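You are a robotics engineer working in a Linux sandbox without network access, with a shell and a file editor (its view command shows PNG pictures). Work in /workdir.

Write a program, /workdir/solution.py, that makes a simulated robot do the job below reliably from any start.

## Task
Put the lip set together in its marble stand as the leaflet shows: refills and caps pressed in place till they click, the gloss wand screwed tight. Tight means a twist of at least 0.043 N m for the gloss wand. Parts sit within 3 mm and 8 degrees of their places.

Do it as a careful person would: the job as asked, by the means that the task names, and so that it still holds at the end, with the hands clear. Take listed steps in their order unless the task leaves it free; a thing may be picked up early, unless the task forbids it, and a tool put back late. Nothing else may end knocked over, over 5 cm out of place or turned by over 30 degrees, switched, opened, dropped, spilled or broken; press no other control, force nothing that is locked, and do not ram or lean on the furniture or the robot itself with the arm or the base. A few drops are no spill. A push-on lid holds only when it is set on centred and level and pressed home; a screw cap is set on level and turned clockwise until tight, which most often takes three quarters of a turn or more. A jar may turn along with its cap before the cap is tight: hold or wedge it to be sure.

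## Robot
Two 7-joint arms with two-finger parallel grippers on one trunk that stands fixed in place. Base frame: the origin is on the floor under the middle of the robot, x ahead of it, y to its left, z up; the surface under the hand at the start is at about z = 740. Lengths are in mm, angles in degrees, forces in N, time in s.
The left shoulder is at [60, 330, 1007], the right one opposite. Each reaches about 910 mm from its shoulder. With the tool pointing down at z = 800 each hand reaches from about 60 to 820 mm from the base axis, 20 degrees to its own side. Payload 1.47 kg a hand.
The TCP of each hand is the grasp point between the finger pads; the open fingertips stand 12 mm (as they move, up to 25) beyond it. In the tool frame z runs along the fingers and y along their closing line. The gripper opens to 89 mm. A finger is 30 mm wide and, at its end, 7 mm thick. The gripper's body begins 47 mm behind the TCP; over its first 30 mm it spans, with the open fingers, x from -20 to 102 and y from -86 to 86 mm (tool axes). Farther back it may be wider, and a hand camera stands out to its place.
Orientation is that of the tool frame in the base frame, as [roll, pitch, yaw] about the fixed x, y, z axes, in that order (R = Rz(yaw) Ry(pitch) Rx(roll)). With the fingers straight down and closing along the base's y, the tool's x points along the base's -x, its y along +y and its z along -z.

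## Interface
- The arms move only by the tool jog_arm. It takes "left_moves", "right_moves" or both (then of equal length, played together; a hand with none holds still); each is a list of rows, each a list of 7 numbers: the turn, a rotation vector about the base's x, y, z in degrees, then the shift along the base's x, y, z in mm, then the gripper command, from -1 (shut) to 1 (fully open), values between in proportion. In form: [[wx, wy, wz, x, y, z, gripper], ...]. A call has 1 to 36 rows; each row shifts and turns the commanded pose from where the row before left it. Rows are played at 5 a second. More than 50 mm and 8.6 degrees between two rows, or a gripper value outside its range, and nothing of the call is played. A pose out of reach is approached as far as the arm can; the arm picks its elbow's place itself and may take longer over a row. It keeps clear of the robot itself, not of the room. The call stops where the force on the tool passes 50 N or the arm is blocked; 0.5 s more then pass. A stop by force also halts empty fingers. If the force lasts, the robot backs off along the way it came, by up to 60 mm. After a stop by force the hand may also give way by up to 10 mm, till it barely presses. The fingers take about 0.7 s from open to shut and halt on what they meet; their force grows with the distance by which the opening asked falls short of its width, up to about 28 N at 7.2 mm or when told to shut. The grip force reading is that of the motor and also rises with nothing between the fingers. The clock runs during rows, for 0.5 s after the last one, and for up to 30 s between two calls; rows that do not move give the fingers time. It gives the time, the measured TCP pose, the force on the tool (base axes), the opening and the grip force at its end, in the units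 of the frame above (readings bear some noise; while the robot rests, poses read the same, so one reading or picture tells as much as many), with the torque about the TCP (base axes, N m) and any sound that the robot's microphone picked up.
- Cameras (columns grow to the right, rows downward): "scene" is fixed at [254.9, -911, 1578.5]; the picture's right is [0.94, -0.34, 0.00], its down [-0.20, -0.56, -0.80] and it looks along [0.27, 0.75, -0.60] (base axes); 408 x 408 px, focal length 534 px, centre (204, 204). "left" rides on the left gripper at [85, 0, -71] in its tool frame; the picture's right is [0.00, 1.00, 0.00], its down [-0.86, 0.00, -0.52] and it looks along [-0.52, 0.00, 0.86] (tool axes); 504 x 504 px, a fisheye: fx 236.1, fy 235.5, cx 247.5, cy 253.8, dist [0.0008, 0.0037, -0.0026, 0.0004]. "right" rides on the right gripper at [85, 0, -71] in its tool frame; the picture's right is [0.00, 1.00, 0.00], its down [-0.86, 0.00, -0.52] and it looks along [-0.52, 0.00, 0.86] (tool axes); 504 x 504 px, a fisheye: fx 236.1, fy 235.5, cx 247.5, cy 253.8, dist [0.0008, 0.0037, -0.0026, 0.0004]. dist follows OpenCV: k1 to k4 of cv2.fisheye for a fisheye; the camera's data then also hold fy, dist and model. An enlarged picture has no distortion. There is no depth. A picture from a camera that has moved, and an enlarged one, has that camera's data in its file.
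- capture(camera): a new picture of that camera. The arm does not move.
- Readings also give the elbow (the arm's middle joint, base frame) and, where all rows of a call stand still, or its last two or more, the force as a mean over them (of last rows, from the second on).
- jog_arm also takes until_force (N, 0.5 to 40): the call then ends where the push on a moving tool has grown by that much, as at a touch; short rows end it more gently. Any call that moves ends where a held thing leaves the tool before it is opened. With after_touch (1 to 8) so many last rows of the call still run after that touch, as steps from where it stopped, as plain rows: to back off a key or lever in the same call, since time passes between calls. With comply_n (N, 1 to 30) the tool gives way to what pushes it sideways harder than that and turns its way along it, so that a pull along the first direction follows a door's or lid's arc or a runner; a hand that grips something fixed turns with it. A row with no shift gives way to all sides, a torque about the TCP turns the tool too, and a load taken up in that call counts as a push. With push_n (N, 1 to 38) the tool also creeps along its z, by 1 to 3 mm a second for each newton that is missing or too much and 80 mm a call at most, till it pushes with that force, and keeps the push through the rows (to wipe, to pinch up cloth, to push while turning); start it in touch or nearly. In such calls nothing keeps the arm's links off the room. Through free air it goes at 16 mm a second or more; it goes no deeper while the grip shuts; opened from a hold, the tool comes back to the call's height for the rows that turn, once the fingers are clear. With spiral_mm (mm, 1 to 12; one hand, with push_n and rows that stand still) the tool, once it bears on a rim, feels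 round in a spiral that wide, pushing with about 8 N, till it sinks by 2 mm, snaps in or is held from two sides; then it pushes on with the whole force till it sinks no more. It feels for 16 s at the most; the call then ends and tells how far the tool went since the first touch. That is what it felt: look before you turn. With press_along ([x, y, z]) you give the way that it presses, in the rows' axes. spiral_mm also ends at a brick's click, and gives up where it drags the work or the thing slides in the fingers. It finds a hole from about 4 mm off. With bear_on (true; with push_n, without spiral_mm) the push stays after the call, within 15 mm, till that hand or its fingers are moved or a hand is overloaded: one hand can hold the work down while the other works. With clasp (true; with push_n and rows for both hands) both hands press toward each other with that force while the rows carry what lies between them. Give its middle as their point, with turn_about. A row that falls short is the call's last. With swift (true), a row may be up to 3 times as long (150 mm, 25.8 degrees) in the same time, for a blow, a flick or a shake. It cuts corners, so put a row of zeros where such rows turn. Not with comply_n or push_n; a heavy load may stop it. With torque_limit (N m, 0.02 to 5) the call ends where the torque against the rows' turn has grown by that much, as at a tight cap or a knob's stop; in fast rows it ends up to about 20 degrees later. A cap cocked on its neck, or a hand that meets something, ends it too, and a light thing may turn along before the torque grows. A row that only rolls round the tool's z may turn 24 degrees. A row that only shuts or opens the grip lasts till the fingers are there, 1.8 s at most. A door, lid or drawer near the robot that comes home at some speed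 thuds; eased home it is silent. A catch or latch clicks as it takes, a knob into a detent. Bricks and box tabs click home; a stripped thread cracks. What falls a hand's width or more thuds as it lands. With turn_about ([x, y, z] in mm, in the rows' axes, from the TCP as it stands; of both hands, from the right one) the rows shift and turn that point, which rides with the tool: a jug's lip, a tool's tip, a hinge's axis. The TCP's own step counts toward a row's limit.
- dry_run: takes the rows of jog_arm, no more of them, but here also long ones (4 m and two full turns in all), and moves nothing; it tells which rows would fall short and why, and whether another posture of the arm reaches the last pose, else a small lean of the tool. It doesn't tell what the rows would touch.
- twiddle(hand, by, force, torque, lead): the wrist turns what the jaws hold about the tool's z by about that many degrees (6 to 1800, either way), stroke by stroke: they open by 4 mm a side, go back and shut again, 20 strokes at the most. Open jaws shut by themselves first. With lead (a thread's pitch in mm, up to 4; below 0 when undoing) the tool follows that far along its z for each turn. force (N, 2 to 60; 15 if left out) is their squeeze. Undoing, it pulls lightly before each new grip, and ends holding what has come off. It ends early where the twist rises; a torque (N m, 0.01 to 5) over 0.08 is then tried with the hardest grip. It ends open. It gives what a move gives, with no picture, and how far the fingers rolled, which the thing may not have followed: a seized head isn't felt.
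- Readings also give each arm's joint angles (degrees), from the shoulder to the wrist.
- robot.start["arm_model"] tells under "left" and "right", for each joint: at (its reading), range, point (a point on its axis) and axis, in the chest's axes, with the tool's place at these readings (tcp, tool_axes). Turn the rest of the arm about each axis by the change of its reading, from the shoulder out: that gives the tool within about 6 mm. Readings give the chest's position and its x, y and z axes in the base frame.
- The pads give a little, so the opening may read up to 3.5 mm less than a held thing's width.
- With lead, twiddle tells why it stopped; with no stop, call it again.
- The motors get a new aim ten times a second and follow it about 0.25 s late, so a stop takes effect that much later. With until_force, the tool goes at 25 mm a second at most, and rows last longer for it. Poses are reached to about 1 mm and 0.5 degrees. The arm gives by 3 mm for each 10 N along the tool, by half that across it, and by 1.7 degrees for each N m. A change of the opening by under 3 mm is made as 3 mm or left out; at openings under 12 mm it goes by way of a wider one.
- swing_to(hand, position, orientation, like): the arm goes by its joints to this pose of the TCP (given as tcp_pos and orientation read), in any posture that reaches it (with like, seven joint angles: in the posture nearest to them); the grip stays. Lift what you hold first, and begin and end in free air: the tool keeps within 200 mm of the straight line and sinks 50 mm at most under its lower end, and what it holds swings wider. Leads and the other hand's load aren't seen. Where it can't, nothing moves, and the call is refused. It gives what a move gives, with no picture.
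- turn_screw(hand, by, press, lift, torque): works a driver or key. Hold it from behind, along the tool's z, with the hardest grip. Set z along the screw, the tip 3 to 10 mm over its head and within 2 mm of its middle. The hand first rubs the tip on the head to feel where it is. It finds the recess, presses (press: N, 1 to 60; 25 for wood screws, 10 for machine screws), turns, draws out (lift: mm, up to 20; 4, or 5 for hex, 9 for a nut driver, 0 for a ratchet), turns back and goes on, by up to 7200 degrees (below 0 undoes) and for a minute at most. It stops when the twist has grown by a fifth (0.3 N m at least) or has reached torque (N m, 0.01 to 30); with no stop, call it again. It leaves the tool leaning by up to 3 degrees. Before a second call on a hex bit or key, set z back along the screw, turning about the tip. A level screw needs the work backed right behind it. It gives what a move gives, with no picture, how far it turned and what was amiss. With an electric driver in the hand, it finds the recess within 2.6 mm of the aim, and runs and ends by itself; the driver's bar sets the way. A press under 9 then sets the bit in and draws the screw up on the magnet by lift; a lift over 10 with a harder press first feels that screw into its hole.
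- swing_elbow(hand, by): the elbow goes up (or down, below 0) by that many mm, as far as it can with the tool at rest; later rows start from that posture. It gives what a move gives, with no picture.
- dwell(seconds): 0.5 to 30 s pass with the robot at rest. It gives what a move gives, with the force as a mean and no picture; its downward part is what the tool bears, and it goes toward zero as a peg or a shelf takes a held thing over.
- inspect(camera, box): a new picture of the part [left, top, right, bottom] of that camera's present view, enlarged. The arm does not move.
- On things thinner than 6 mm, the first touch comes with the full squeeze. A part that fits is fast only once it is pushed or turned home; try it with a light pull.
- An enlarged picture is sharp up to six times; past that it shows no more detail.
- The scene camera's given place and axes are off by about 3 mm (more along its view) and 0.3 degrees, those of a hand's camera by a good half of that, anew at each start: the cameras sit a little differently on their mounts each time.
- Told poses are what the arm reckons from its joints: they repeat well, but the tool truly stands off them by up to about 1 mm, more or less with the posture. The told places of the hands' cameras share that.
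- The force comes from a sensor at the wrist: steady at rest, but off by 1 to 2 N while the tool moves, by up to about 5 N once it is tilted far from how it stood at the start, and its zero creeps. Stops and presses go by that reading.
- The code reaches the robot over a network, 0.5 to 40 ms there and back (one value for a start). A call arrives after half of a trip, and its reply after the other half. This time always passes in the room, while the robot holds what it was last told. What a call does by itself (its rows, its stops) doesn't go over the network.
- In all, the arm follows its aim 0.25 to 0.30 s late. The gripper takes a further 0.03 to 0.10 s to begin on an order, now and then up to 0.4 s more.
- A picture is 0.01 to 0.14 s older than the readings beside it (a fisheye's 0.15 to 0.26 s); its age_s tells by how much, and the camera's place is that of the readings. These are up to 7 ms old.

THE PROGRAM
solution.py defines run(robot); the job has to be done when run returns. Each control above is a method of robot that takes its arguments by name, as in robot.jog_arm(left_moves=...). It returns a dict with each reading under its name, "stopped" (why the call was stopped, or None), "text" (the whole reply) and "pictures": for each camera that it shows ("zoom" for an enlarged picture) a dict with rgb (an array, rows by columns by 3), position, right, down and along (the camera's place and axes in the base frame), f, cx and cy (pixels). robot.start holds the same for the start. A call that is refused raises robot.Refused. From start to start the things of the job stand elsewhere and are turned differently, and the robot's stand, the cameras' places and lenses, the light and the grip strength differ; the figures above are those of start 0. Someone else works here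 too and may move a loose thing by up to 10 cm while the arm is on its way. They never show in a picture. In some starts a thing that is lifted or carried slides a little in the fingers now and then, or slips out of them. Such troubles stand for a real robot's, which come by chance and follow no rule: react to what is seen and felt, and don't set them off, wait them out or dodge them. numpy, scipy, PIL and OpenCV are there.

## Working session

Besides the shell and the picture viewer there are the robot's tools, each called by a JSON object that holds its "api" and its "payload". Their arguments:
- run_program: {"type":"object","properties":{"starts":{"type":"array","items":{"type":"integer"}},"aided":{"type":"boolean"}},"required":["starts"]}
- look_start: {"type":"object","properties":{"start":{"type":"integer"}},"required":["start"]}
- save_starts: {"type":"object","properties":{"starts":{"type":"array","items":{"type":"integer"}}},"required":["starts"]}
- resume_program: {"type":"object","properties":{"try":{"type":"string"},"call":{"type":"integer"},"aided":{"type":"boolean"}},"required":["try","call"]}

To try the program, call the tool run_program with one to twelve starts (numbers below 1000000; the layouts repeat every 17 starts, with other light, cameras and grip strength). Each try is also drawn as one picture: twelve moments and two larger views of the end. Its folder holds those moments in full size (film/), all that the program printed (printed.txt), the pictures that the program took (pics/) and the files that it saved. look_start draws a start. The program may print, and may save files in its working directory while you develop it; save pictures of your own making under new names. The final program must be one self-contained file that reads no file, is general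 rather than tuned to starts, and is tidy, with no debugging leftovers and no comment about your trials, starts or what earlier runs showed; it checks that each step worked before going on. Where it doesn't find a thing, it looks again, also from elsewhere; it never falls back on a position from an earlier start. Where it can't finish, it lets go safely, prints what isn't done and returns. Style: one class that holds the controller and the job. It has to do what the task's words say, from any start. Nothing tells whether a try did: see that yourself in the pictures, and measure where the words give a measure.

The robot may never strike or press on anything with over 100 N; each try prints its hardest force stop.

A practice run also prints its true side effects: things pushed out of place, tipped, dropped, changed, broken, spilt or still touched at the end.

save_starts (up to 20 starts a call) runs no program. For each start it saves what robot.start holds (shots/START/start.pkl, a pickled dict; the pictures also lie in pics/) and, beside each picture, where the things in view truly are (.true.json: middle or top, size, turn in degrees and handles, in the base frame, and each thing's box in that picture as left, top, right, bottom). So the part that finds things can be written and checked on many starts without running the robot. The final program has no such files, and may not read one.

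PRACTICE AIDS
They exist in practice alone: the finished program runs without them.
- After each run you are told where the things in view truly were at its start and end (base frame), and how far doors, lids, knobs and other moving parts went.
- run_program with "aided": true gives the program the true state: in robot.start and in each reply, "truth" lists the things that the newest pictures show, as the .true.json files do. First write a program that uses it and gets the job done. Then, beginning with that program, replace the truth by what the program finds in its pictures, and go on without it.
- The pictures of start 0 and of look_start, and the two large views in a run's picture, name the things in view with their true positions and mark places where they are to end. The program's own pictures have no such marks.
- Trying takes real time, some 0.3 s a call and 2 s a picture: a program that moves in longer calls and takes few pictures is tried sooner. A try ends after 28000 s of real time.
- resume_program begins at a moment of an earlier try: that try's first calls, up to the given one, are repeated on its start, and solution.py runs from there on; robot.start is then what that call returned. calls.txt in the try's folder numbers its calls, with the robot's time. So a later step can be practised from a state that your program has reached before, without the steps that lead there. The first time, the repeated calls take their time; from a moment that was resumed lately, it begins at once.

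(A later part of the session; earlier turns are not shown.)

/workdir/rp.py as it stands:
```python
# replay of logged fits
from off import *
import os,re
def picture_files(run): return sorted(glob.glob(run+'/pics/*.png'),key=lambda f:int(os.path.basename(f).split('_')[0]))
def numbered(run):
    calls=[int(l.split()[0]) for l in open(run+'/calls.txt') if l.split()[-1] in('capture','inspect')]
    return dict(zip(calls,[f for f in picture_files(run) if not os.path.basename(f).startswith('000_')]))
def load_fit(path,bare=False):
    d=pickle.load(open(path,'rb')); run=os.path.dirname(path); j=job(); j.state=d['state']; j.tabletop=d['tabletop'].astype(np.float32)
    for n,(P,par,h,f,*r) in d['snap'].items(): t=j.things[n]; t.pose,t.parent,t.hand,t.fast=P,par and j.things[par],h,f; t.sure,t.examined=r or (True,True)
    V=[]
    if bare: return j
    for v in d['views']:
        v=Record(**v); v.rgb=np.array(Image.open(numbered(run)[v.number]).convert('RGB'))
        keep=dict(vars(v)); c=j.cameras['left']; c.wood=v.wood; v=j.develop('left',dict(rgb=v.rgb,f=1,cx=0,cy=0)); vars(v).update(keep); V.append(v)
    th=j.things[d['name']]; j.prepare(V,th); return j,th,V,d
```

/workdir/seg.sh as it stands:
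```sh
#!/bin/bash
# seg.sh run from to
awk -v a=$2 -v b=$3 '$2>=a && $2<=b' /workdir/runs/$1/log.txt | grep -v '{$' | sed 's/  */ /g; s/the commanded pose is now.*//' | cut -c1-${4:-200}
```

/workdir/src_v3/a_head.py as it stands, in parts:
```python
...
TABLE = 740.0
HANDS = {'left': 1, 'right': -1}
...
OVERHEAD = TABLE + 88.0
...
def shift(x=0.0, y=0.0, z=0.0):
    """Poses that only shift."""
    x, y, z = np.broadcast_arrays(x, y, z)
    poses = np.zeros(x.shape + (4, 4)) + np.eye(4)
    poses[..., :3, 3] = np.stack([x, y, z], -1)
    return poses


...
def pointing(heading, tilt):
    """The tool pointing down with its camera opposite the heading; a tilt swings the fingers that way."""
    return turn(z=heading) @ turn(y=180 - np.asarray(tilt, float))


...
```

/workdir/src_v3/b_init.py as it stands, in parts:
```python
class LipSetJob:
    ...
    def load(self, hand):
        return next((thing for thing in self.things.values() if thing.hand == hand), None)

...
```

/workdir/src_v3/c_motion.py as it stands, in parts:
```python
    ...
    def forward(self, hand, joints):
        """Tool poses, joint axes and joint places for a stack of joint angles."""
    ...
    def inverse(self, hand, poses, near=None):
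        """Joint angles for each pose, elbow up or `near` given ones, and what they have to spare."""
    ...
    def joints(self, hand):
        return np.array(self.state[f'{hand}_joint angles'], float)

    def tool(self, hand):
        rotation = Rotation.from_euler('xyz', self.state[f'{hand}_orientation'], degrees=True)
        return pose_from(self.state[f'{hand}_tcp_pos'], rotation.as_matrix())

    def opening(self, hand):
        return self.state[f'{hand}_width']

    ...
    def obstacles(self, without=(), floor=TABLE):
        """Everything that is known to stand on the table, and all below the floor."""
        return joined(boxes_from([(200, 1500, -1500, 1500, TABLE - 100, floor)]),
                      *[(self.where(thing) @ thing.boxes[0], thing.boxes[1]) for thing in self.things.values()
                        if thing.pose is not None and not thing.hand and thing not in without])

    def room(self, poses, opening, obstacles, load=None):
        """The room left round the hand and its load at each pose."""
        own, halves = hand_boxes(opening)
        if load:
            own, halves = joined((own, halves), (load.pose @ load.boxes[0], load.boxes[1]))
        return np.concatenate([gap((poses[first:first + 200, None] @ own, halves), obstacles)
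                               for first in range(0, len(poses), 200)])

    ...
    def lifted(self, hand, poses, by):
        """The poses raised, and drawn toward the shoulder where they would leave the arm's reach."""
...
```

{"api": "run_program", "payload": {"starts": [223,225,229,231,233,234,235,236,237], "aided": true}}

```text
start 223: the program ran to its end; ended at 1230 s after 843 calls; force stops 0; side effects: none; picture: runs/034_start223/film.png
truly, at the start (base frame, mm): marble lipstick stand middle [736.0, -222.0, 753.0], turned -83.0 degrees; lipstick case middle [502.0, -103.0, 762.0], turned -104.0 degrees; lipstick case middle [576.0, 63.0, 762.0], turned 14.0 degrees; lip gloss tube middle [562.0, 137.0, 772.0], turned 63.0 degrees; lipstick refill middle [518.0, -259.0, 778.0], turned -54.0 degrees; square lipstick cap middle [701.0, -37.0, 752.0], turned 177.0 degrees; lipstick refill middle [492.0, -224.0, 778.0], turned -54.0 degrees; square lipstick cap middle [568.0, -61.0, 752.0], turned -145.0 degrees; gloss wand middle [551.0, -305.0, 799.0], turned -54.0 degrees; refill holder middle [523.0, -266.0, 771.0], turned -54.0 degrees
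truly, at the end (base frame, mm): marble lipstick stand middle [737.0, -222.0, 753.0], turned -83.0 degrees; lipstick case middle [731.0, -170.0, 770.0], turned -83.0 degrees; lipstick case middle [737.0, -221.0, 770.0], turned 7.0 degrees; lip gloss tube middle [743.0, -273.0, 780.0], turned 5.0 degrees; square lipstick cap middle [731.0, -170.0, 806.0], turned -173.0 degrees; square lipstick cap middle [737.0, -221.0, 806.0], turned -82.0 degrees; gloss wand middle [743.0, -273.0, 802.0], turned 9.0 degrees; refill holder middle [523.0, -266.0, 771.0], turned -54.0 degrees

start 225: the program ran to its end; ended at 1267 s after 847 calls; force stops 0; side effects: none; picture: runs/034_start225/film.png
truly, at the start (base frame, mm): marble lipstick stand middle [384.0, 65.0, 753.0], turned 25.0 degrees; lipstick case middle [485.0, 192.0, 762.0], turned -89.0 degrees; lipstick case middle [783.0, 398.0, 762.0], turned -76.0 degrees; lip gloss tube middle [676.0, 274.0, 772.0], turned -90.0 degrees; lipstick refill middle [643.0, -36.0, 778.0], turned -62.0 degrees; square lipstick cap middle [620.0, 317.0, 752.0], turned 130.0 degrees; lipstick refill middle [622.0, 3.0, 778.0], turned -62.0 degrees; square lipstick cap middle [497.0, 338.0, 752.0], turned 55.0 degrees; gloss wand middle [669.0, -85.0, 799.0], turned -62.0 degrees; refill holder middle [646.0, -43.0, 771.0], turned -62.0 degrees; lip set leaflet middle [826.0, 42.0, 873.0], turned -91.0 degrees
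truly, at the end (base frame, mm): marble lipstick stand middle [384.0, 65.0, 753.0], turned 25.0 degrees; lipstick case middle [337.0, 43.0, 770.0], turned -155.0 degrees; lipstick case middle [384.0, 65.0, 770.0], turned -65.0 degrees; lip gloss tube middle [431.0, 87.0, 780.0], turned 115.0 degrees; lipstick refill middle [337.0, 43.0, 790.0], turned -35.0 degrees; square lipstick cap middle [337.0, 43.0, 806.0], turned -155.0 degrees; lipstick refill middle [384.0, 65.0, 790.0], turned -8.0 degrees; square lipstick cap middle [384.0, 65.0, 806.0], turned 25.0 degrees; gloss wand middle [431.0, 87.0, 802.0], turned -57.0 degrees

start 229: the program ran to its end; ended at 1000 s after 657 calls; force stops 0; side effects: none; picture: runs/034_start229/film.png
truly, at the start (base frame, mm): marble lipstick stand middle [629.0, 183.0, 753.0], turned -57.0 degrees; lipstick case middle [558.0, 44.0, 762.0], turned 164.0 degrees; lipstick case middle [746.0, 71.0, 762.0], turned 143.0 degrees; lip gloss tube middle [659.0, -325.0, 772.0], turned -169.0 degrees; lipstick refill middle [546.0, -141.0, 778.0], turned -68.0 degrees; square lipstick cap middle [715.0, 333.0, 752.0], turned -164.0 degrees; lipstick refill middle [529.0, -101.0, 778.0], turned -68.0 degrees; square lipstick cap middle [501.0, 267.0, 752.0], turned -49.0 degrees; gloss wand middle [567.0, -193.0, 799.0], turned -68.0 degrees; refill holder middle [549.0, -149.0, 771.0], turned -68.0 degrees
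truly, at the end (base frame, mm): marble lipstick stand middle [629.0, 183.0, 753.0], turned -57.0 degrees; lipstick case middle [601.0, 226.0, 770.0], turned 123.0 degrees; lipstick case middle [630.0, 183.0, 770.0], turned -147.0 degrees; lip gloss tube middle [658.0, 140.0, 780.0], turned -149.0 degrees; lipstick refill middle [601.0, 226.0, 790.0], turned -72.0 degrees; square lipstick cap middle [601.0, 226.0, 806.0], turned -146.0 degrees; lipstick refill middle [630.0, 183.0, 790.0], turned -42.0 degrees; square lipstick cap middle [630.0, 183.0, 806.0], turned -146.0 degrees; gloss wand middle [658.0, 140.0, 802.0], turned 151.0 degrees

start 231: the program ran to its end; ended at 469 s after 268 calls; force stops 0; side effects: none; picture: runs/034_start231/film.png
truly, at the start (base frame, mm): marble lipstick stand middle [776.0, 270.0, 753.0], turned 55.0 degrees; lipstick case middle [867.0, 394.0, 762.0], turned -126.0 degrees; lipstick case middle [588.0, 167.0, 762.0], turned -30.0 degrees; lip gloss tube middle [507.0, 185.0, 772.0], turned -116.0 degrees; lipstick refill middle [694.0, -84.0, 778.0], turned -94.0 degrees; square lipstick cap middle [597.0, 336.0, 752.0], turned -28.0 degrees; lipstick refill middle [697.0, -40.0, 778.0], turned -94.0 degrees; square lipstick cap middle [771.0, 56.0, 752.0], turned -99.0 degrees; gloss wand middle [690.0, -140.0, 799.0], turned -94.0 degrees; refill holder middle [694.0, -92.0, 771.0], turned -94.0 degrees
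truly, at the end (base frame, mm): marble lipstick stand middle [776.0, 270.0, 753.0], turned 55.0 degrees; lipstick case middle [747.0, 228.0, 770.0], turned -125.0 degrees; lipstick case middle [776.0, 270.0, 770.0], turned 145.0 degrees; lip gloss tube middle [507.0, 185.0, 772.0], turned -116.0 degrees; lipstick refill middle [694.0, -84.0, 778.0], turned -94.0 degrees; square lipstick cap middle [597.0, 336.0, 752.0], turned -28.0 degrees; lipstick refill middle [697.0, -40.0, 778.0], turned -94.0 degrees; square lipstick cap middle [773.0, 43.0, 752.0], turned -120.0 degrees; gloss wand middle [690.0, -140.0, 799.0], turned -94.0 degrees; lip set leaflet middle [992.0, 48.0, 873.0], turned -85.0 degrees; refill holder middle [694.0, -92.0, 771.0], turned -94.0 degrees
Not done: pink case, tube, red refill, plum refill, black cap, pink cap, wand

start 233: the program ran to its end; ended at 1427 s after 954 calls; force stops 0; side effects: none; picture: runs/034_start233/film.png
truly, at the start (base frame, mm): marble lipstick stand middle [645.0, -66.0, 753.0], turned 10.0 degrees; lipstick case middle [427.0, 258.0, 762.0], turned 111.0 degrees; lipstick case middle [723.0, 300.0, 762.0], turned -81.0 degrees; lip gloss tube middle [594.0, 47.0, 772.0], turned -30.0 degrees; lipstick refill middle [642.0, -249.0, 778.0], turned -60.0 degrees; square lipstick cap middle [520.0, 151.0, 752.0], turned -46.0 degrees; lipstick refill middle [620.0, -211.0, 778.0], turned -60.0 degrees; square lipstick cap middle [719.0, 95.0, 752.0], turned 175.0 degrees; gloss wand middle [670.0, -298.0, 799.0], turned -60.0 degrees; refill holder middle [646.0, -256.0, 771.0], turned -60.0 degrees
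truly, at the end (base frame, mm): marble lipstick stand middle [641.0, -53.0, 753.0], turned 3.0 degrees; lipstick case middle [589.0, -56.0, 770.0], turned 93.0 degrees; lipstick case middle [641.0, -53.0, 770.0], turned 3.0 degrees; lip gloss tube middle [693.0, -50.0, 780.0], turned -89.0 degrees; lipstick refill middle [589.0, -56.0, 790.0], turned -48.0 degrees; square lipstick cap middle [589.0, -56.0, 806.0], turned 93.0 degrees; lipstick refill middle [641.0, -53.0, 790.0], turned -24.0 degrees; square lipstick cap middle [641.0, -53.0, 806.0], turned 93.0 degrees; gloss wand middle [693.0, -50.0, 802.0], turned 121.0 degrees

start 234: the program ran to its end; ended at 1154 s after 769 calls; force stops 0; side effects: none; picture: runs/034_start234/film.png
truly, at the start (base frame, mm): marble lipstick stand middle [502.0, 57.0, 753.0], turned 92.0 degrees; lipstick case middle [686.0, 159.0, 762.0], turned 146.0 degrees; lipstick case middle [641.0, 275.0, 762.0], turned 60.0 degrees; lip gloss tube middle [673.0, -31.0, 772.0], turned -154.0 degrees; lipstick refill middle [626.0, -143.0, 778.0], turned -62.0 degrees; square lipstick cap middle [758.0, 254.0, 752.0], turned 101.0 degrees; lipstick refill middle [605.0, -104.0, 778.0], turned -62.0 degrees; square lipstick cap middle [516.0, 292.0, 752.0], turned 73.0 degrees; gloss wand middle [652.0, -192.0, 799.0], turned -62.0 degrees; refill holder middle [630.0, -150.0, 771.0], turned -62.0 degrees
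truly, at the end (base frame, mm): marble lipstick stand middle [502.0, 57.0, 753.0], turned 92.0 degrees; lipstick case middle [504.0, 5.0, 770.0], turned 92.0 degrees; lipstick case middle [502.0, 57.0, 770.0], turned 2.0 degrees; lip gloss tube middle [500.0, 109.0, 780.0], turned -176.0 degrees; lipstick refill middle [504.0, 5.0, 790.0], turned -33.0 degrees; square lipstick cap middle [504.0, 5.0, 806.0], turned 2.0 degrees; lipstick refill middle [502.0, 57.0, 790.0], turned -121.0 degrees; square lipstick cap middle [502.0, 57.0, 806.0], turned 91.0 degrees; gloss wand middle [500.0, 109.0, 802.0], turned -175.0 degrees

start 235: the program ran to its end; ended at 644 s after 416 calls; force stops 2, the hardest at 57 N; side effects: none; picture: runs/034_start235/film.png
truly, at the start (base frame, mm): marble lipstick stand middle [580.0, 42.0, 753.0], turned 152.0 degrees; lipstick case middle [489.0, 276.0, 762.0], turned 179.0 degrees; lipstick case middle [713.0, 13.0, 762.0], turned 66.0 degrees; lip gloss tube middle [802.0, -8.0, 772.0], turned -176.0 degrees; lipstick refill middle [708.0, -296.0, 778.0], turned -114.0 degrees; square lipstick cap middle [591.0, 219.0, 752.0], turned -77.0 degrees; lipstick refill middle [727.0, -256.0, 778.0], turned -114.0 degrees; square lipstick cap middle [740.0, -71.0, 752.0], turned -9.0 degrees; gloss wand middle [685.0, -347.0, 799.0], turned -114.0 degrees; refill holder middle [705.0, -303.0, 771.0], turned -114.0 degrees
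truly, at the end (base frame, mm): marble lipstick stand middle [580.0, 42.0, 753.0], turned 152.0 degrees; lipstick case middle [626.0, 17.0, 770.0], turned -117.0 degrees; lipstick case middle [704.0, -114.0, 752.0], turned -165.0 degrees; lip gloss tube middle [802.0, -8.0, 772.0], turned -176.0 degrees; square lipstick cap middle [591.0, 219.0, 752.0], turned -77.0 degrees; lipstick refill middle [727.0, -256.0, 778.0], turned -114.0 degrees; square lipstick cap middle [743.0, -71.0, 752.0], turned -16.0 degrees; gloss wand middle [685.0, -347.0, 799.0], turned -114.0 degrees; refill holder middle [705.0, -303.0, 771.0], turned -114.0 degrees; lip set leaflet middle [966.0, -81.0, 873.0], turned -98.0 degrees
Not done: pink case, tube, red refill, plum refill, black cap, pink cap, wand

start 236: the program ran to its end; ended at 951 s after 621 calls; force stops 0; side effects: none; picture: runs/034_start236/film.png
truly, at the start (base frame, mm): marble lipstick stand middle [406.0, 271.0, 753.0], turned -50.0 degrees; lipstick case middle [749.0, 197.0, 762.0], turned -48.0 degrees; lipstick case middle [681.0, 167.0, 762.0], turned -68.0 degrees; lip gloss tube middle [744.0, -94.0, 772.0], turned -73.0 degrees; lipstick refill middle [564.0, 9.0, 778.0], turned -62.0 degrees; square lipstick cap middle [557.0, 368.0, 752.0], turned 148.0 degrees; lipstick refill middle [544.0, 47.0, 778.0], turned -62.0 degrees; square lipstick cap middle [678.0, -27.0, 752.0], turned -58.0 degrees; gloss wand middle [591.0, -41.0, 799.0], turned -62.0 degrees; refill holder middle [568.0, 1.0, 771.0], turned -62.0 degrees
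truly, at the end (base frame, mm): marble lipstick stand middle [406.0, 271.0, 753.0], turned -50.0 degrees; lipstick case middle [373.0, 311.0, 770.0], turned 40.0 degrees; lipstick case middle [406.0, 271.0, 770.0], turned -50.0 degrees; lip gloss tube middle [439.0, 232.0, 780.0], turned -50.0 degrees; lipstick refill middle [373.0, 311.0, 790.0], turned -96.0 degrees; square lipstick cap middle [373.0, 311.0, 806.0], turned 40.0 degrees; lipstick refill middle [406.0, 271.0, 790.0], turned -6.0 degrees; square lipstick cap middle [406.0, 271.0, 806.0], turned 40.0 degrees; gloss wand middle [439.0, 232.0, 802.0], turned -155.0 degrees

start 237: the program ran to its end; ended at 1379 s after 906 calls; force stops 0; side effects: none; picture: runs/034_start237/film.png
truly, at the start (base frame, mm): marble lipstick stand middle [594.0, 10.0, 753.0], turned -56.0 degrees; lipstick case middle [376.0, 14.0, 762.0], turned -131.0 degrees; lipstick case middle [546.0, 225.0, 762.0], turned 37.0 degrees; lip gloss tube middle [721.0, -96.0, 772.0], turned 108.0 degrees; lipstick refill middle [637.0, -227.0, 778.0], turned -58.0 degrees; square lipstick cap middle [548.0, 437.0, 752.0], turned -130.0 degrees; lipstick refill middle [614.0, -190.0, 778.0], turned -58.0 degrees; square lipstick cap middle [716.0, 37.0, 752.0], turned 78.0 degrees; gloss wand middle [666.0, -275.0, 799.0], turned -58.0 degrees; refill holder middle [641.0, -234.0, 771.0], turned -58.0 degrees
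truly, at the end (base frame, mm): marble lipstick stand middle [594.0, 10.0, 753.0], turned -56.0 degrees; lipstick case middle [565.0, 53.0, 770.0], turned -146.0 degrees; lipstick case middle [594.0, 10.0, 770.0], turned 34.0 degrees; lip gloss tube middle [623.0, -33.0, 780.0], turned 125.0 degrees; square lipstick cap middle [565.0, 53.0, 806.0], turned -146.0 degrees; square lipstick cap middle [594.0, 10.0, 806.0], turned 124.0 degrees; gloss wand middle [623.0, -33.0, 802.0], turned -114.0 degrees
```

```bash
cd /workdir && python brief.py 034 900 | grep "start23[135]"; cat runs/034_start231/log.txt | tail -32 | grep -v '{$' | sed 's/  */ /g' | cut -c1-220
```

```text
034_start231 | bcase: Pl56/75/75 | pcase: Pl30/15/15 DROP carry!@140 SLIP@140 rec pink case!@149 nop Pl83/15/75 ins travel!@199 travel!@199 travel!@199 go_and_face!@199 travel!@199 travel!@199 travel!@199 go_and_face!@199 travel!@199 travel!@199 travel!@199 go_and_face!@199 travel!@199 travel!@199 travel!@199 go_and_face!@199 travel!@199 travel!@199 travel!@199 go_and_face!@199 travel!@199 travel!@199 travel!@199 go_and_face!@199 travel!@199 travel!@199 travel!@199 go_and_face!@199 travel!@199 travel!@199 travel!@199 go_and_face!@199 travel!@199 travel!@199 travel!@199 go_and_face!@199 travel!@199 travel!@199 travel!@199 go_and_face!@199 travel!@199 travel!@199 travel!@199 go_and_face!@199 travel!@199 travel!@199 travel!@199 go_and_face!@199 travel!@199 travel!@206 travel!@206 travel!@206 go_and_face!@206 travel!@206 travel!@206 travel!@206 go_and_face!@206 travel!@206 travel!@206 travel!@206 go_and_
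034_start233 | bcase: Pl19/0/0 carry!@85 SLIP@85 Pr17/0/0 | pcase: Pl29/15/15 SLIP@169 269  170     REFUSED swing_to it found no way there; nothing moved 271  171     REFUSED swing_to it found no way there; nothing moved rec pink case!@180 thud DET ins!@220[ 10.8 -0.4 -10.6] ins!@228[ 9.3 -0.2 -8.8] ins!@240[ 7.6 0.3 -2.6] ins!@252[ 4.5 -0.8 -1.3] ins DET ins Pl33/15/15 | tube: Pr9/15/15 | rrefi: Pr11/0/0 DROP carry!@441 SLIP@441 ^ Pr11/0/0/17 | prefi: Pr11/0/0 DROP carry!@535 SLIP@535 rec plum refill!@542 ^ nop RESCUE PUTDOWN@587 ^ Pr76/15/75 ins fasten!@633 Pr11/0/0 snap/17 | bcap: rec black cap!@683 Pl20/15/75/10 | pcap: DET ins ^ Pl21/15/75/10 | wand: Pr7/15/15 ins . . s . . . . . . s s s s | bcap: | pcap: | grip 28.6 END 1427
034_start235 | bcase: Pl18/0/0 DROP carry!@92 SLIP@92 rec black case!@101 Pr83/15/75 ins travel!@151 travel!@151 travel!@151 254  151     REFUSED swing_to it found no way there; nothing moved rec stand!@162 273  165       REFUSED swing_to it found no way there; nothing moved 281  170     REFUSED swing_to it found no way there; nothing moved rec stand!@182 travel!@183 travel!@183 travel!@183 go_and_face!@183 travel!@183 travel!@183 travel!@183 go_and_face!@183 travel!@183 305  186     REFUSED swing_to it found no way there; nothing moved rec black case!@193 travel!@194 travel!@195 travel!@195 322  195     REFUSED swing_to it found no way there; nothing moved 328  199     REFUSED swing_to it found no way there; nothing moved travel!@201 travel!@201 travel!@201 332  201     REFUSED swing_to it found no way there; nothing moved travel!@203 go_and_face!@203 rec black case!@203 337  203     REFUSED swing_t
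 440 254 guesses stand [array([476., 321., 753.])]
 443 255 travel left False
 443 255 travel left False
 443 255 travel left False
 443 255 go_and_face None
 443 255 travel left False
 443 255 travel left False
 443 255 travel left False
 443 255 go_and_face None
 443 255 travel left False
 443 255 travel left False
 443 255 travel left False
 443 255 go_and_face None
 443 255 travel left False
 443 255 travel left False
 443 255 travel left False
 443 255 go_and_face None
 443 255 travel left False
 443 255 travel left False
 443 255 travel left False
 443 255 go_and_face None
 443 255 travel left False
 443 255 travel left False
 443 255 travel left False
 443 255 go_and_face None
 443 255 travel left False
 455 261 guesses stand [array([400., 214., 753.])]
 464 267 recognise stand False [0.08/-0.67/0.5] moved [0. 0. 0.] -> [400.2 214.2 753. ] lean 0.0 in None err [-375.8 -55.8 0. ] tilt 0
 464 267 } locate stand False
 464 267 } install pink case False
 469 268 travel left False
 469 268 END real 372 wait 175 cpu 96 pics 68
```

```bash
cd /workdir && ./seg.sh 034_start231 180 199 170 | head -12; ./seg.sh 034_start235 135 175 190 | head -30; ls runs/034_start231/fit_02[0-2]* | head -4; cat > t_trav.py <<'E'
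from rp import *
j=load_fit(sorted(glob.glob('runs/%s/fit_%04d_*.pkl'%(sys.argv[1],int(sys.argv[2]))))[0],True); h=sys.argv[3]
j.aim={k:j.tool(k) for k in HANDS}; print(j.tool(h)[:3],j.joints(h),j.arms[h].limits.T)
side=HANDS[h]; goal=shift(330,520*side,TABLE+310)@pointing(180+30*side,0); ob=j.obstacles(floor=OVERHEAD)
for height in (0,40,80,130,200,280):
    ends=np.array([j.aim[h],goal]); ends=j.lifted(h,ends,np.maximum(ends[:,2,3].min()+height-ends[:,2,3],0))
    first,sp=j.inverse(h,ends[:1],j.joints(h)); last=j.inverse(h,ends[1:],j.inverse(h,goal[None])[0])[0][0]
    T=j.forward(h,np.linspace(first[0],last,30))[0]; r=j.room(T,j.opening(h),ob); print(height,ends[0][:3,3],first[0].round(),sp.round(),r.min().round(),r.argmin(),T[:,2,3].min().round())
E
```

```text
 291 181 } take pink case True
 291 181 lookout pink case offset [-80. -60. 58.] tilt 75 cam up cpu 0.3
 305 188 refit pink case left True [0.59/0.60/0.4 0.85/0.62/0.4] moved [ 0.5 0.4 -6.2] -> [696. 209.9 821.8] lean 0.5 in left err [-0. 0.9 0.8] tilt 2
 306 190 refit stand left True [0.85/0.89/0.5] moved [0.4 0.9 0.4] -> [776.1 270.3 753.6] lean 0.2 in None err [0.1 0.3 0.6] tilt 0
 315 196 > jog_arm {'comply_n': 2} [760.4, 281.4, 807.2] F [-0.3, 0.4, 0.5] T [0.08, 0.12, 0.01] w 25.3 g 28.2 the force on the tool changed by as much as was asked; the 
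 318 197 > jog_arm {'push_n': 8, 'comply_n': 2} [760.3, 281.6, 790.6] F [0.4, 2.6, 1.9] T [0.16, 0.05, 0.05] w 25.3 g 27.9 
 318 197 } insert pink case True off goal (tool axes) [ 0.6 -0.8 0. ] base [0.6 0.6 0.6]
 318 197 } deliver pink case 
 318 197 } fasten pink case True
 320 199 let_go pink case None
 320 199 travel left False
 320 199 travel left False
 241 141 refit black case right True [0.92/0.76/0.5] moved [ 0.4 -0.3 -0.1] -> [544. 17.4 802.7] lean 0.4 in right err [ 0. -0.6 0.7] tilt 0
 242 143 refit stand right True [1.01/1.00/0.5] moved [ 0.9 -0.2 1.3] -> [580.4 41.5 753.8] lean 0.3 in None err [ 0.4 -0.5 0.8] tilt 0
 251 149 > jog_arm {'comply_n': 2} [616.5, -1.6, 790.7] F [-0.9, -0.3, -0.1] T [-0.02, -0.04, -0.1] w 24.8 g 25.2 
 251 149 } insert black case True off goal (tool axes) [ 6.5 -0.2 -1.5] base [-0. 0.3 6.6]
 251 149 } deliver black case 
 251 149 } fasten black case True
 254 151 let_go black case None
 254 151 travel right False
 254 151 travel right False
 254 151 travel right False
 254 151 REFUSED swing_to it found no way there; nothing moved
 267 162 recognise stand False [0.58/0.72/0.5] moved [0. 0. 0.] -> [580.4 41.5 753.8] lean 0.3 in None err [ 0.4 -0.5 0.8] tilt 0
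 273 165 REFUSED swing_to it found no way there; nothing moved
 281 170 recognise stand True [0.83/0.76/0.5] moved [-1. 0.3 -1.6] -> [579.4 41.7 752.2] lean 0.0 in None err [-0.6 -0.3 -0.8] tilt 0
 281 170 } locate stand True
 281 170 REFUSED swing_to it found no way there; nothing moved
runs/034_start231/fit_0218_stand.jpg
runs/034_start231/fit_0218_stand.pkl
```

```bash
cd /workdir && cat > t_trav.py <<'E'
from rp import *
# state after let_go: last pose from the log, joints by IK from the last fit's
j=load_fit(sorted(glob.glob('runs/%s/fit_%04d_*.pkl'%(sys.argv[1],int(sys.argv[2]))))[0],True); h=sys.argv[3]
print('fit state',j.joints(h),j.state[h+'_elbow']); print(j.arms[h].limits.T)
T=j.tool(h); T[:3,3]=[float(x) for x in sys.argv[4:7]]; J=j.inverse(h,T[None],j.joints(h))[0][0]; print(T[:3],J)
for t in j.things.values():
    if t.hand: t.hand=None; t.pose=None
j.aim={h:T}; j.joints=lambda h:J
side=HANDS[h]; goal=shift(330,520*side,TABLE+310)@pointing(180+30*side,0); ob=j.obstacles(floor=OVERHEAD)
for height in (0,40,80,130,200,280):
    ends=np.array([j.aim[h],goal]); ends=j.lifted(h,ends,np.maximum(ends[:,2,3].min()+height-ends[:,2,3],0))
    first,sp=j.inverse(h,ends[:1],j.joints(h)); last=j.inverse(h,ends[1:],j.inverse(h,goal[None])[0])[0][0]
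    P=j.forward(h,np.linspace(first[0],last,30))[0]; r=j.room(P,45,ob); print(height,ends[0][:3,3],first[0].round(),sp.round(),r.min().round(),r.argmin(),P[:,2,3].min().round())
print('last',last.round(),'canonical',j.inverse(h,T[None]))
E
python t_trav.py 034_start231 190 left 760 281 815; python t_trav.py 034_start235 143 right 616 -2 815; grep -n "\bswing_to\|force" runs/034_start235/log.txt | grep -v "changed by" | sed 's/  */ /g' | cut -c1-220 | head -30
```

```text
fit state [ -64.1   94.2   78.5  127.9    8.9  -30.2 -102.7] [234.0, 569.9, 974.9]
[[-175. -116. -175.   -3. -175.  -95. -175.]
 [ 175.  118.  175.  181.  175.  178.  175.]]
[[  0.22  -0.57   0.79 760.  ]
 [ -0.14  -0.82  -0.56 281.  ]
 [  0.97   0.02  -0.26 815.  ]] [ -59.96   94.13   77.86  107.4    14.45  -13.78 -108.21]
0 [760. 281. 815.] [ -60.   94.   78.  107.   14.  -14. -108.] [14.] -100.0 11 762.0
40 [760. 281. 855.] [ -60.   88.   78.  110.   12.  -14. -100.] [20.] -84.0 11 778.0
80 [760. 281. 895.] [ -61.   82.   80.  111.   19.  -14. -101.] [26.] -57.0 11 804.0
130 [760. 281. 945.] [ -61.   74.   85.  110.   39.  -12. -112.] [34.] -11.0 12 850.0
200 [ 760.  281. 1015.] [-63.  63.  83. 112.  20.  -8. -84.] [-1.] 10.0 12 870.0
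280 [ 760.  281. 1095.] [-65.  77.  92. 101. -77.  14.   1.] [31.] -1.0 12 857.0
last [-35. -28.  -0. 123.   0.  86.  -5.] canonical (array([[  -5.55,   44.19,   -0.01,  100.95,  125.39,   50.82, -150.16]]), array([14.84]))
fit state [-45.7  89.9  66.9 136.5 -14.4 -29.7 -84.1] [299.1, -506.0, 986.9]
[[-175. -116. -175.   -3. -175.  -95. -175.]
 [ 175.  118.  175.  181.  175.  178.  175.]]
[[  0.12   0.88   0.45 616.  ]
 [  0.23  -0.47   0.86  -2.  ]
 [  0.97  -0.    -0.26 815.  ]] [-40.95  89.92  66.92 119.7  -24.75 -18.46 -71.25]
0 [616.  -2. 815.] [-41.  90.  67. 120. -25. -18. -71.] [18.] -119.0 5 704.0
40 [616.  -2. 855.] [-41.  83.  68. 122. -26. -19. -64.] [25.] -120.0 8 728.0
80 [616.  -2. 895.] [-42.  77.  71. 124. -23. -18. -61.] [31.] -108.0 10 751.0
130 [616.  -2. 945.] [-44.  71.  77. 126. -13. -16. -63.] [37.] -79.0 11 780.0
200 [ 616.   -2. 1015.] [-47.  64.  88. 125.  18. -12. -83.] [44.] -30.0 12 830.0
280 [ 616.   -2. 1095.] [-49.  67.  88. 114. -71.   4.   2.] [41.] -11.0 11 847.0
last [-35. -28.  -0. 123.  -0.  86.  -5.] canonical (array([[  18.98,   37.09,    0.  ,  114.2 ,  126.75,   55.69, -156.3 ]]), array([8.7]))
77: 254 151 REFUSED swing_to it found no way there; nothing moved
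80: 273 165 REFUSED swing_to it found no way there; nothing moved
83: 281 170 REFUSED swing_to it found no way there; nothing moved
95: 305 186 REFUSED swing_to it found no way there; nothing moved
97: 319 194 > swing_to [646.2, -71.6, 884.5] F [0.4, 1.8, -2.8] T [-0.23, 0.08, 0.03] w 88.8 g 0.0 the force on the tool passed its limit at 57 N (the readings {'stops so far': '1, the hardest at 57 N'}
99: 322 195 > swing_to [329.9, 520.1, 1050.1] F [-0.2, -0.1, -0.5] T [0.01, -0.02, 0.01] w 88.8 g 0.1 {'stops so far': '1, the hardest at 57 N'}
102: 322 195 REFUSED swing_to it found no way there; nothing moved
103: 326 196 > swing_to [604.8, -114.5, 959.7] F [0.0, -0.2, -1.0] T [-0.01, 0.02, 0.01] w 88.8 g 0.0 {'stops so far': '1, the hardest at 57 N'}
106: 328 199 REFUSED swing_to it found no way there; nothing moved
108: 332 201 > swing_to [329.6, 519.9, 1050.0] F [0.3, 0.0, -0.5] T [-0.02, 0.04, 0.0] w 88.8 g 0.0 {'stops so far': '1, the hardest at 57 N'}
112: 332 201 REFUSED swing_to it found no way there; nothing moved
113: 336 202 > swing_to [605.6, -124.1, 915.3] F [-0.2, -0.3, -0.9] T [0.0, 0.0, 0.0] w 88.8 g 0.0 {'stops so far': '1, the hardest at 57 N'}
118: 337 203 REFUSED swing_to it found no way there; nothing moved
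121: 343 206 > swing_to [613.4, -13.4, 955.0] F [0.0, -0.6, -1.1] T [0.07, -0.03, 0.02] w 88.8 g 0.0 {'stops so far': '1, the hardest at 57 N'}
124: 350 210 > swing_to [649.4, -24.0, 876.8] F [-0.2, 0.0, -1.0] T [-0.02, -0.03, 0.0] w 88.8 g 0.0 {'stops so far': '1, the hardest at 57 N'}
127: 356 213 > swing_to [429.9, 186.8, 1035.8] F [0.2, -0.2, -0.8] T [0.04, 0.0, 0.0] w 88.8 g 0.1 {'stops so far': '1, the hardest at 57 N'}
129: 359 216 > swing_to [651.1, 202.6, 1035.3] F [-0.1, 0.0, -0.4] T [-0.01, -0.02, 0.01] w 88.8 g 0.1 {'stops so far': '1, the hardest at 57 N'}
131: 362 219 > swing_to [329.6, 520.1, 1050.6] F [-0.2, 0.5, -0.6] T [-0.08, -0.02, 0.0] w 88.8 g 0.1 {'stops so far': '1, the hardest at 57 N'}
151: 362 219 REFUSED swing_to it found no way there; nothing moved
152: 370 220 > swing_to [608.7, 2.6, 921.6] F [0.1, 0.1, -0.8] T [-0.01, 0.01, 0.01] w 88.8 g 0.2 {'stops so far': '1, the hardest at 57 N'}
155: 376 224 > swing_to [635.8, 33.6, 882.5] F [-0.7, 0.0, -1.0] T [-0.04, -0.08, 0.02] w 88.8 g 0.0 {'stops so far': '1, the hardest at 57 N'}
162: 383 227 > swing_to [709.8, 31.7, 875.8] F [-0.2, -0.4, -1.2] T [0.02, -0.01, 0.01] w 88.8 g 0.1 {'stops so far': '1, the hardest at 57 N'}
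164: 387 230 > swing_to [329.6, 520.1, 1050.1] F [-0.1, -0.1, -1.2] T [0.01, 0.01, 0.0] w 88.8 g 0.1 {'stops so far': '1, the hardest at 57 N'}
168: 391 231 > swing_to [710.0, 33.1, 877.2] F [-0.4, 0.0, -1.2] T [-0.04, -0.05, 0.02] w 88.8 g 0.0 {'stops so far': '1, the hardest at 57 N'}
174: 396 234 > swing_to [701.4, 18.0, 884.4] F [-0.1, -0.4, -0.9] T [0.04, -0.03, 0.03] w 88.8 g 0.1 {'stops so far': '1, the hardest at 57 N'}
223: 456 272 > swing_to [569.5, 24.3, 910.3] F [-0.2, -0.2, -0.8] T [0.03, -0.03, 0.01] w 44.9 g 0.0 {'stops so far': '1, the hardest at 57 N'}
228: 465 279 > swing_to [590.1, 58.8, 882.8] F [-0.6, -0.2, -1.1] T [-0.01, -0.05, 0.02] w 88.8 g 0.1 {'stops so far': '1, the hardest at 57 N'}
233: 471 284 > swing_to [579.0, 39.6, 891.1] F [-0.2, 0.4, -1.7] T [-0.08, 0.03, 0.01] w 88.8 g 0.1 {'stops so far': '1, the hardest at 57 N'}
235: 477 287 > swing_to [559.2, 3.8, 891.0] F [0.2, -0.4, -0.2] T [0.06, 0.03, 0.01] w 88.8 g 0.0 {'stops so far': '1, the hardest at 57 N'}
240: 480 290 > swing_to [482.4, 6.4, 874.4] F [1.4, -0.9, 0.0] T [0.09, 0.16, 0.14] w 88.8 g 0.0 {'stops so far': '1, the hardest at 57 N'}
```

```bash
cd /workdir && python - <<'E'
import glob,pickle,numpy as np
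for f in sorted(glob.glob('runs/034_start235/fit_0[12]*.pkl'))[2:22]:
    d=pickle.load(open(f,'rb')); s=d['state']; print(f.split('fit_')[1][:16],np.round(s['right_joint angles']),np.round(s['right_elbow']),np.round(s['right_tcp_pos']),np.round(s['right_orientation']))
# how often is the elbow rolled out, over the normal runs?
import collections
n=collections.Counter(); worst={}
for r in glob.glob('runs/02[79]_*')+glob.glob('runs/03[34]_*'):
    for f in glob.glob(r+'/fit_*.pkl'):
        s=pickle.load(open(f,'rb'))['state']
        for h in('left','right'):
            J=s[h+'_joint angles']; roll=abs(np.sin(np.radians(J[1]))*np.sin(np.radians(J[2]))); n[int(roll*10)]+=1
            if roll>worst.get(r,(0,))[0]: worst[r]=(round(roll,2),f.split('fit_')[1][:4],h,np.round(J))
print(sorted(n.items()))
for r,w in sorted(worst.items(),key=lambda x:-x[1][0])[:12]: print(r[5:],*w)
E
```

```text
0121_stand.pkl [-34. -29.  -1. 130.  -0.  79.  -5.] [ -21. -277. 1289.] [ 331. -519. 1050.] [-180.    0.  -30.]
0126_black_case. [ 36.  48.  -0.  65.  10.  55. 144.] [ 264. -182. 1166.] [634. 117. 885.] [ 180.   15. -113.]
0129_black_case. [ 36.  56.  -0.  64.  11.  47. 143.] [ 280. -169. 1126.] [642. 123. 798.] [-180.   15. -113.]
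0141_black_case. [-46.  90.  67. 136. -14. -30. -84.] [ 299. -506.  987.] [534.  -1. 816.] [-179.  -75.   61.]
0143_stand.pkl [-46.  90.  67. 136. -14. -30. -84.] [ 299. -506.  987.] [534.  -1. 816.] [-179.  -75.   61.]
0162_stand.pkl [-42.  90.  70. 121. -15. -18. -80.] [ 312. -487.  991.] [616.  -2. 823.] [179. -75.  63.]
0170_stand.pkl [-42.  90.  70. 121. -15. -18. -80.] [ 312. -487.  991.] [616.  -2. 823.] [179. -75.  63.]
0182_stand.pkl [-42.  90.  70. 121. -15. -18. -80.] [ 312. -487.  991.] [616.  -2. 823.] [179. -75.  63.]
0193_black_case. [-44.  92.  71. 121. -16. -16. -80.] [ 306. -495.  980.] [622. -10. 828.] [-176.  -76.   58.]
0203_black_case. [-49. 101.  71. 121. -22. -14. -84.] [ 284. -512.  936.] [624. -32. 814.] [-175.  -80.   56.]
0212_black_case. [-48.  99.  71. 121. -22. -16. -83.] [ 287. -512.  945.] [623. -31. 820.] [-179.  -80.   60.]
0226_black_case. [-48.  99.  71. 121. -22. -16. -83.] [ 287. -512.  945.] [623. -31. 820.] [-179.  -80.   60.]
0233_pink_case.p [-48.  99.  71. 121. -22. -16. -83.] [ 287. -512.  945.] [623. -31. 820.] [-179.  -80.   60.]
0237_pink_case.p [-48.  99.  71. 121. -22. -16. -83.] [ 287. -512.  945.] [623. -31. 820.] [-179.  -80.   60.]
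0240_pink_case.p [-48.  99.  71. 121. -22. -16. -83.] [ 287. -512.  945.] [624. -31. 820.] [-179.  -80.   60.]
0260_pink_case.p [-48.  98.  71. 122. -22. -16. -82.] [ 288. -511.  947.] [624. -32. 820.] [-178.  -80.   59.]
0262_stand.pkl [-48.  98.  71. 122. -22. -16. -82.] [ 288. -511.  947.] [624. -32. 820.] [-178.  -80.   59.]
0283_pink_case.p [-48.  98.  71. 122. -22. -16. -82.] [ 289. -511.  947.] [624. -31. 820.] [-178.  -80.   59.]
0283_stand.pkl [-48.  98.  71. 122. -22. -16. -82.] [ 289. -511.  947.] [624. -31. 820.] [-178.  -80.   59.]
0289_pink_case.p [-48.  98.  71. 121. -22. -16. -82.] [ 289. -511.  947.] [624. -31. 820.] [-178.  -80.   59.]
[(0, 5968), (1, 119), (2, 53), (3, 21), (4, 20), (5, 21), (6, 11), (7, 2), (8, 1), (9, 32)]
034_start231 0.98 0188 left [ -64.   94.   78.  128.    9.  -30. -103.]
034_start235 0.94 0193 right [-44.  92.  71. 121. -16. -16. -80.]
029_start206 0.8 0432 left [102.  62. -65. 112. -68.   2. 139.]
034_start223 0.78 0525 left [101.  61. -63. 112. -66.   4. 136.]
027_start214 0.74 0390 right [ 92.  66. -54.  99.  30.  11.  42.]
027_start18 0.69 0395 left [ -14.   62.   52.   86.   21.   86. -121.]
029_start18 0.67 0342 left [ -18.   62.   49.   81.   22.   89. -121.]
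029_start205 0.67 0366 left [ -18.   63.   49.   81.   22.   89. -121.]
033_start222 0.67 0336 left [ -19.   63.   49.   82.   22.   88. -121.]
033_start224 0.59 0564 left [-30.  43.  60. 136.  22. -47. -48.]
034_start225 0.59 0300 left [ -22.   65.   40.   71.   10.  114. -134.]
033_start228 0.57 0135 left [ -35.   58.   42.   97.   18.   90. -135.]
```

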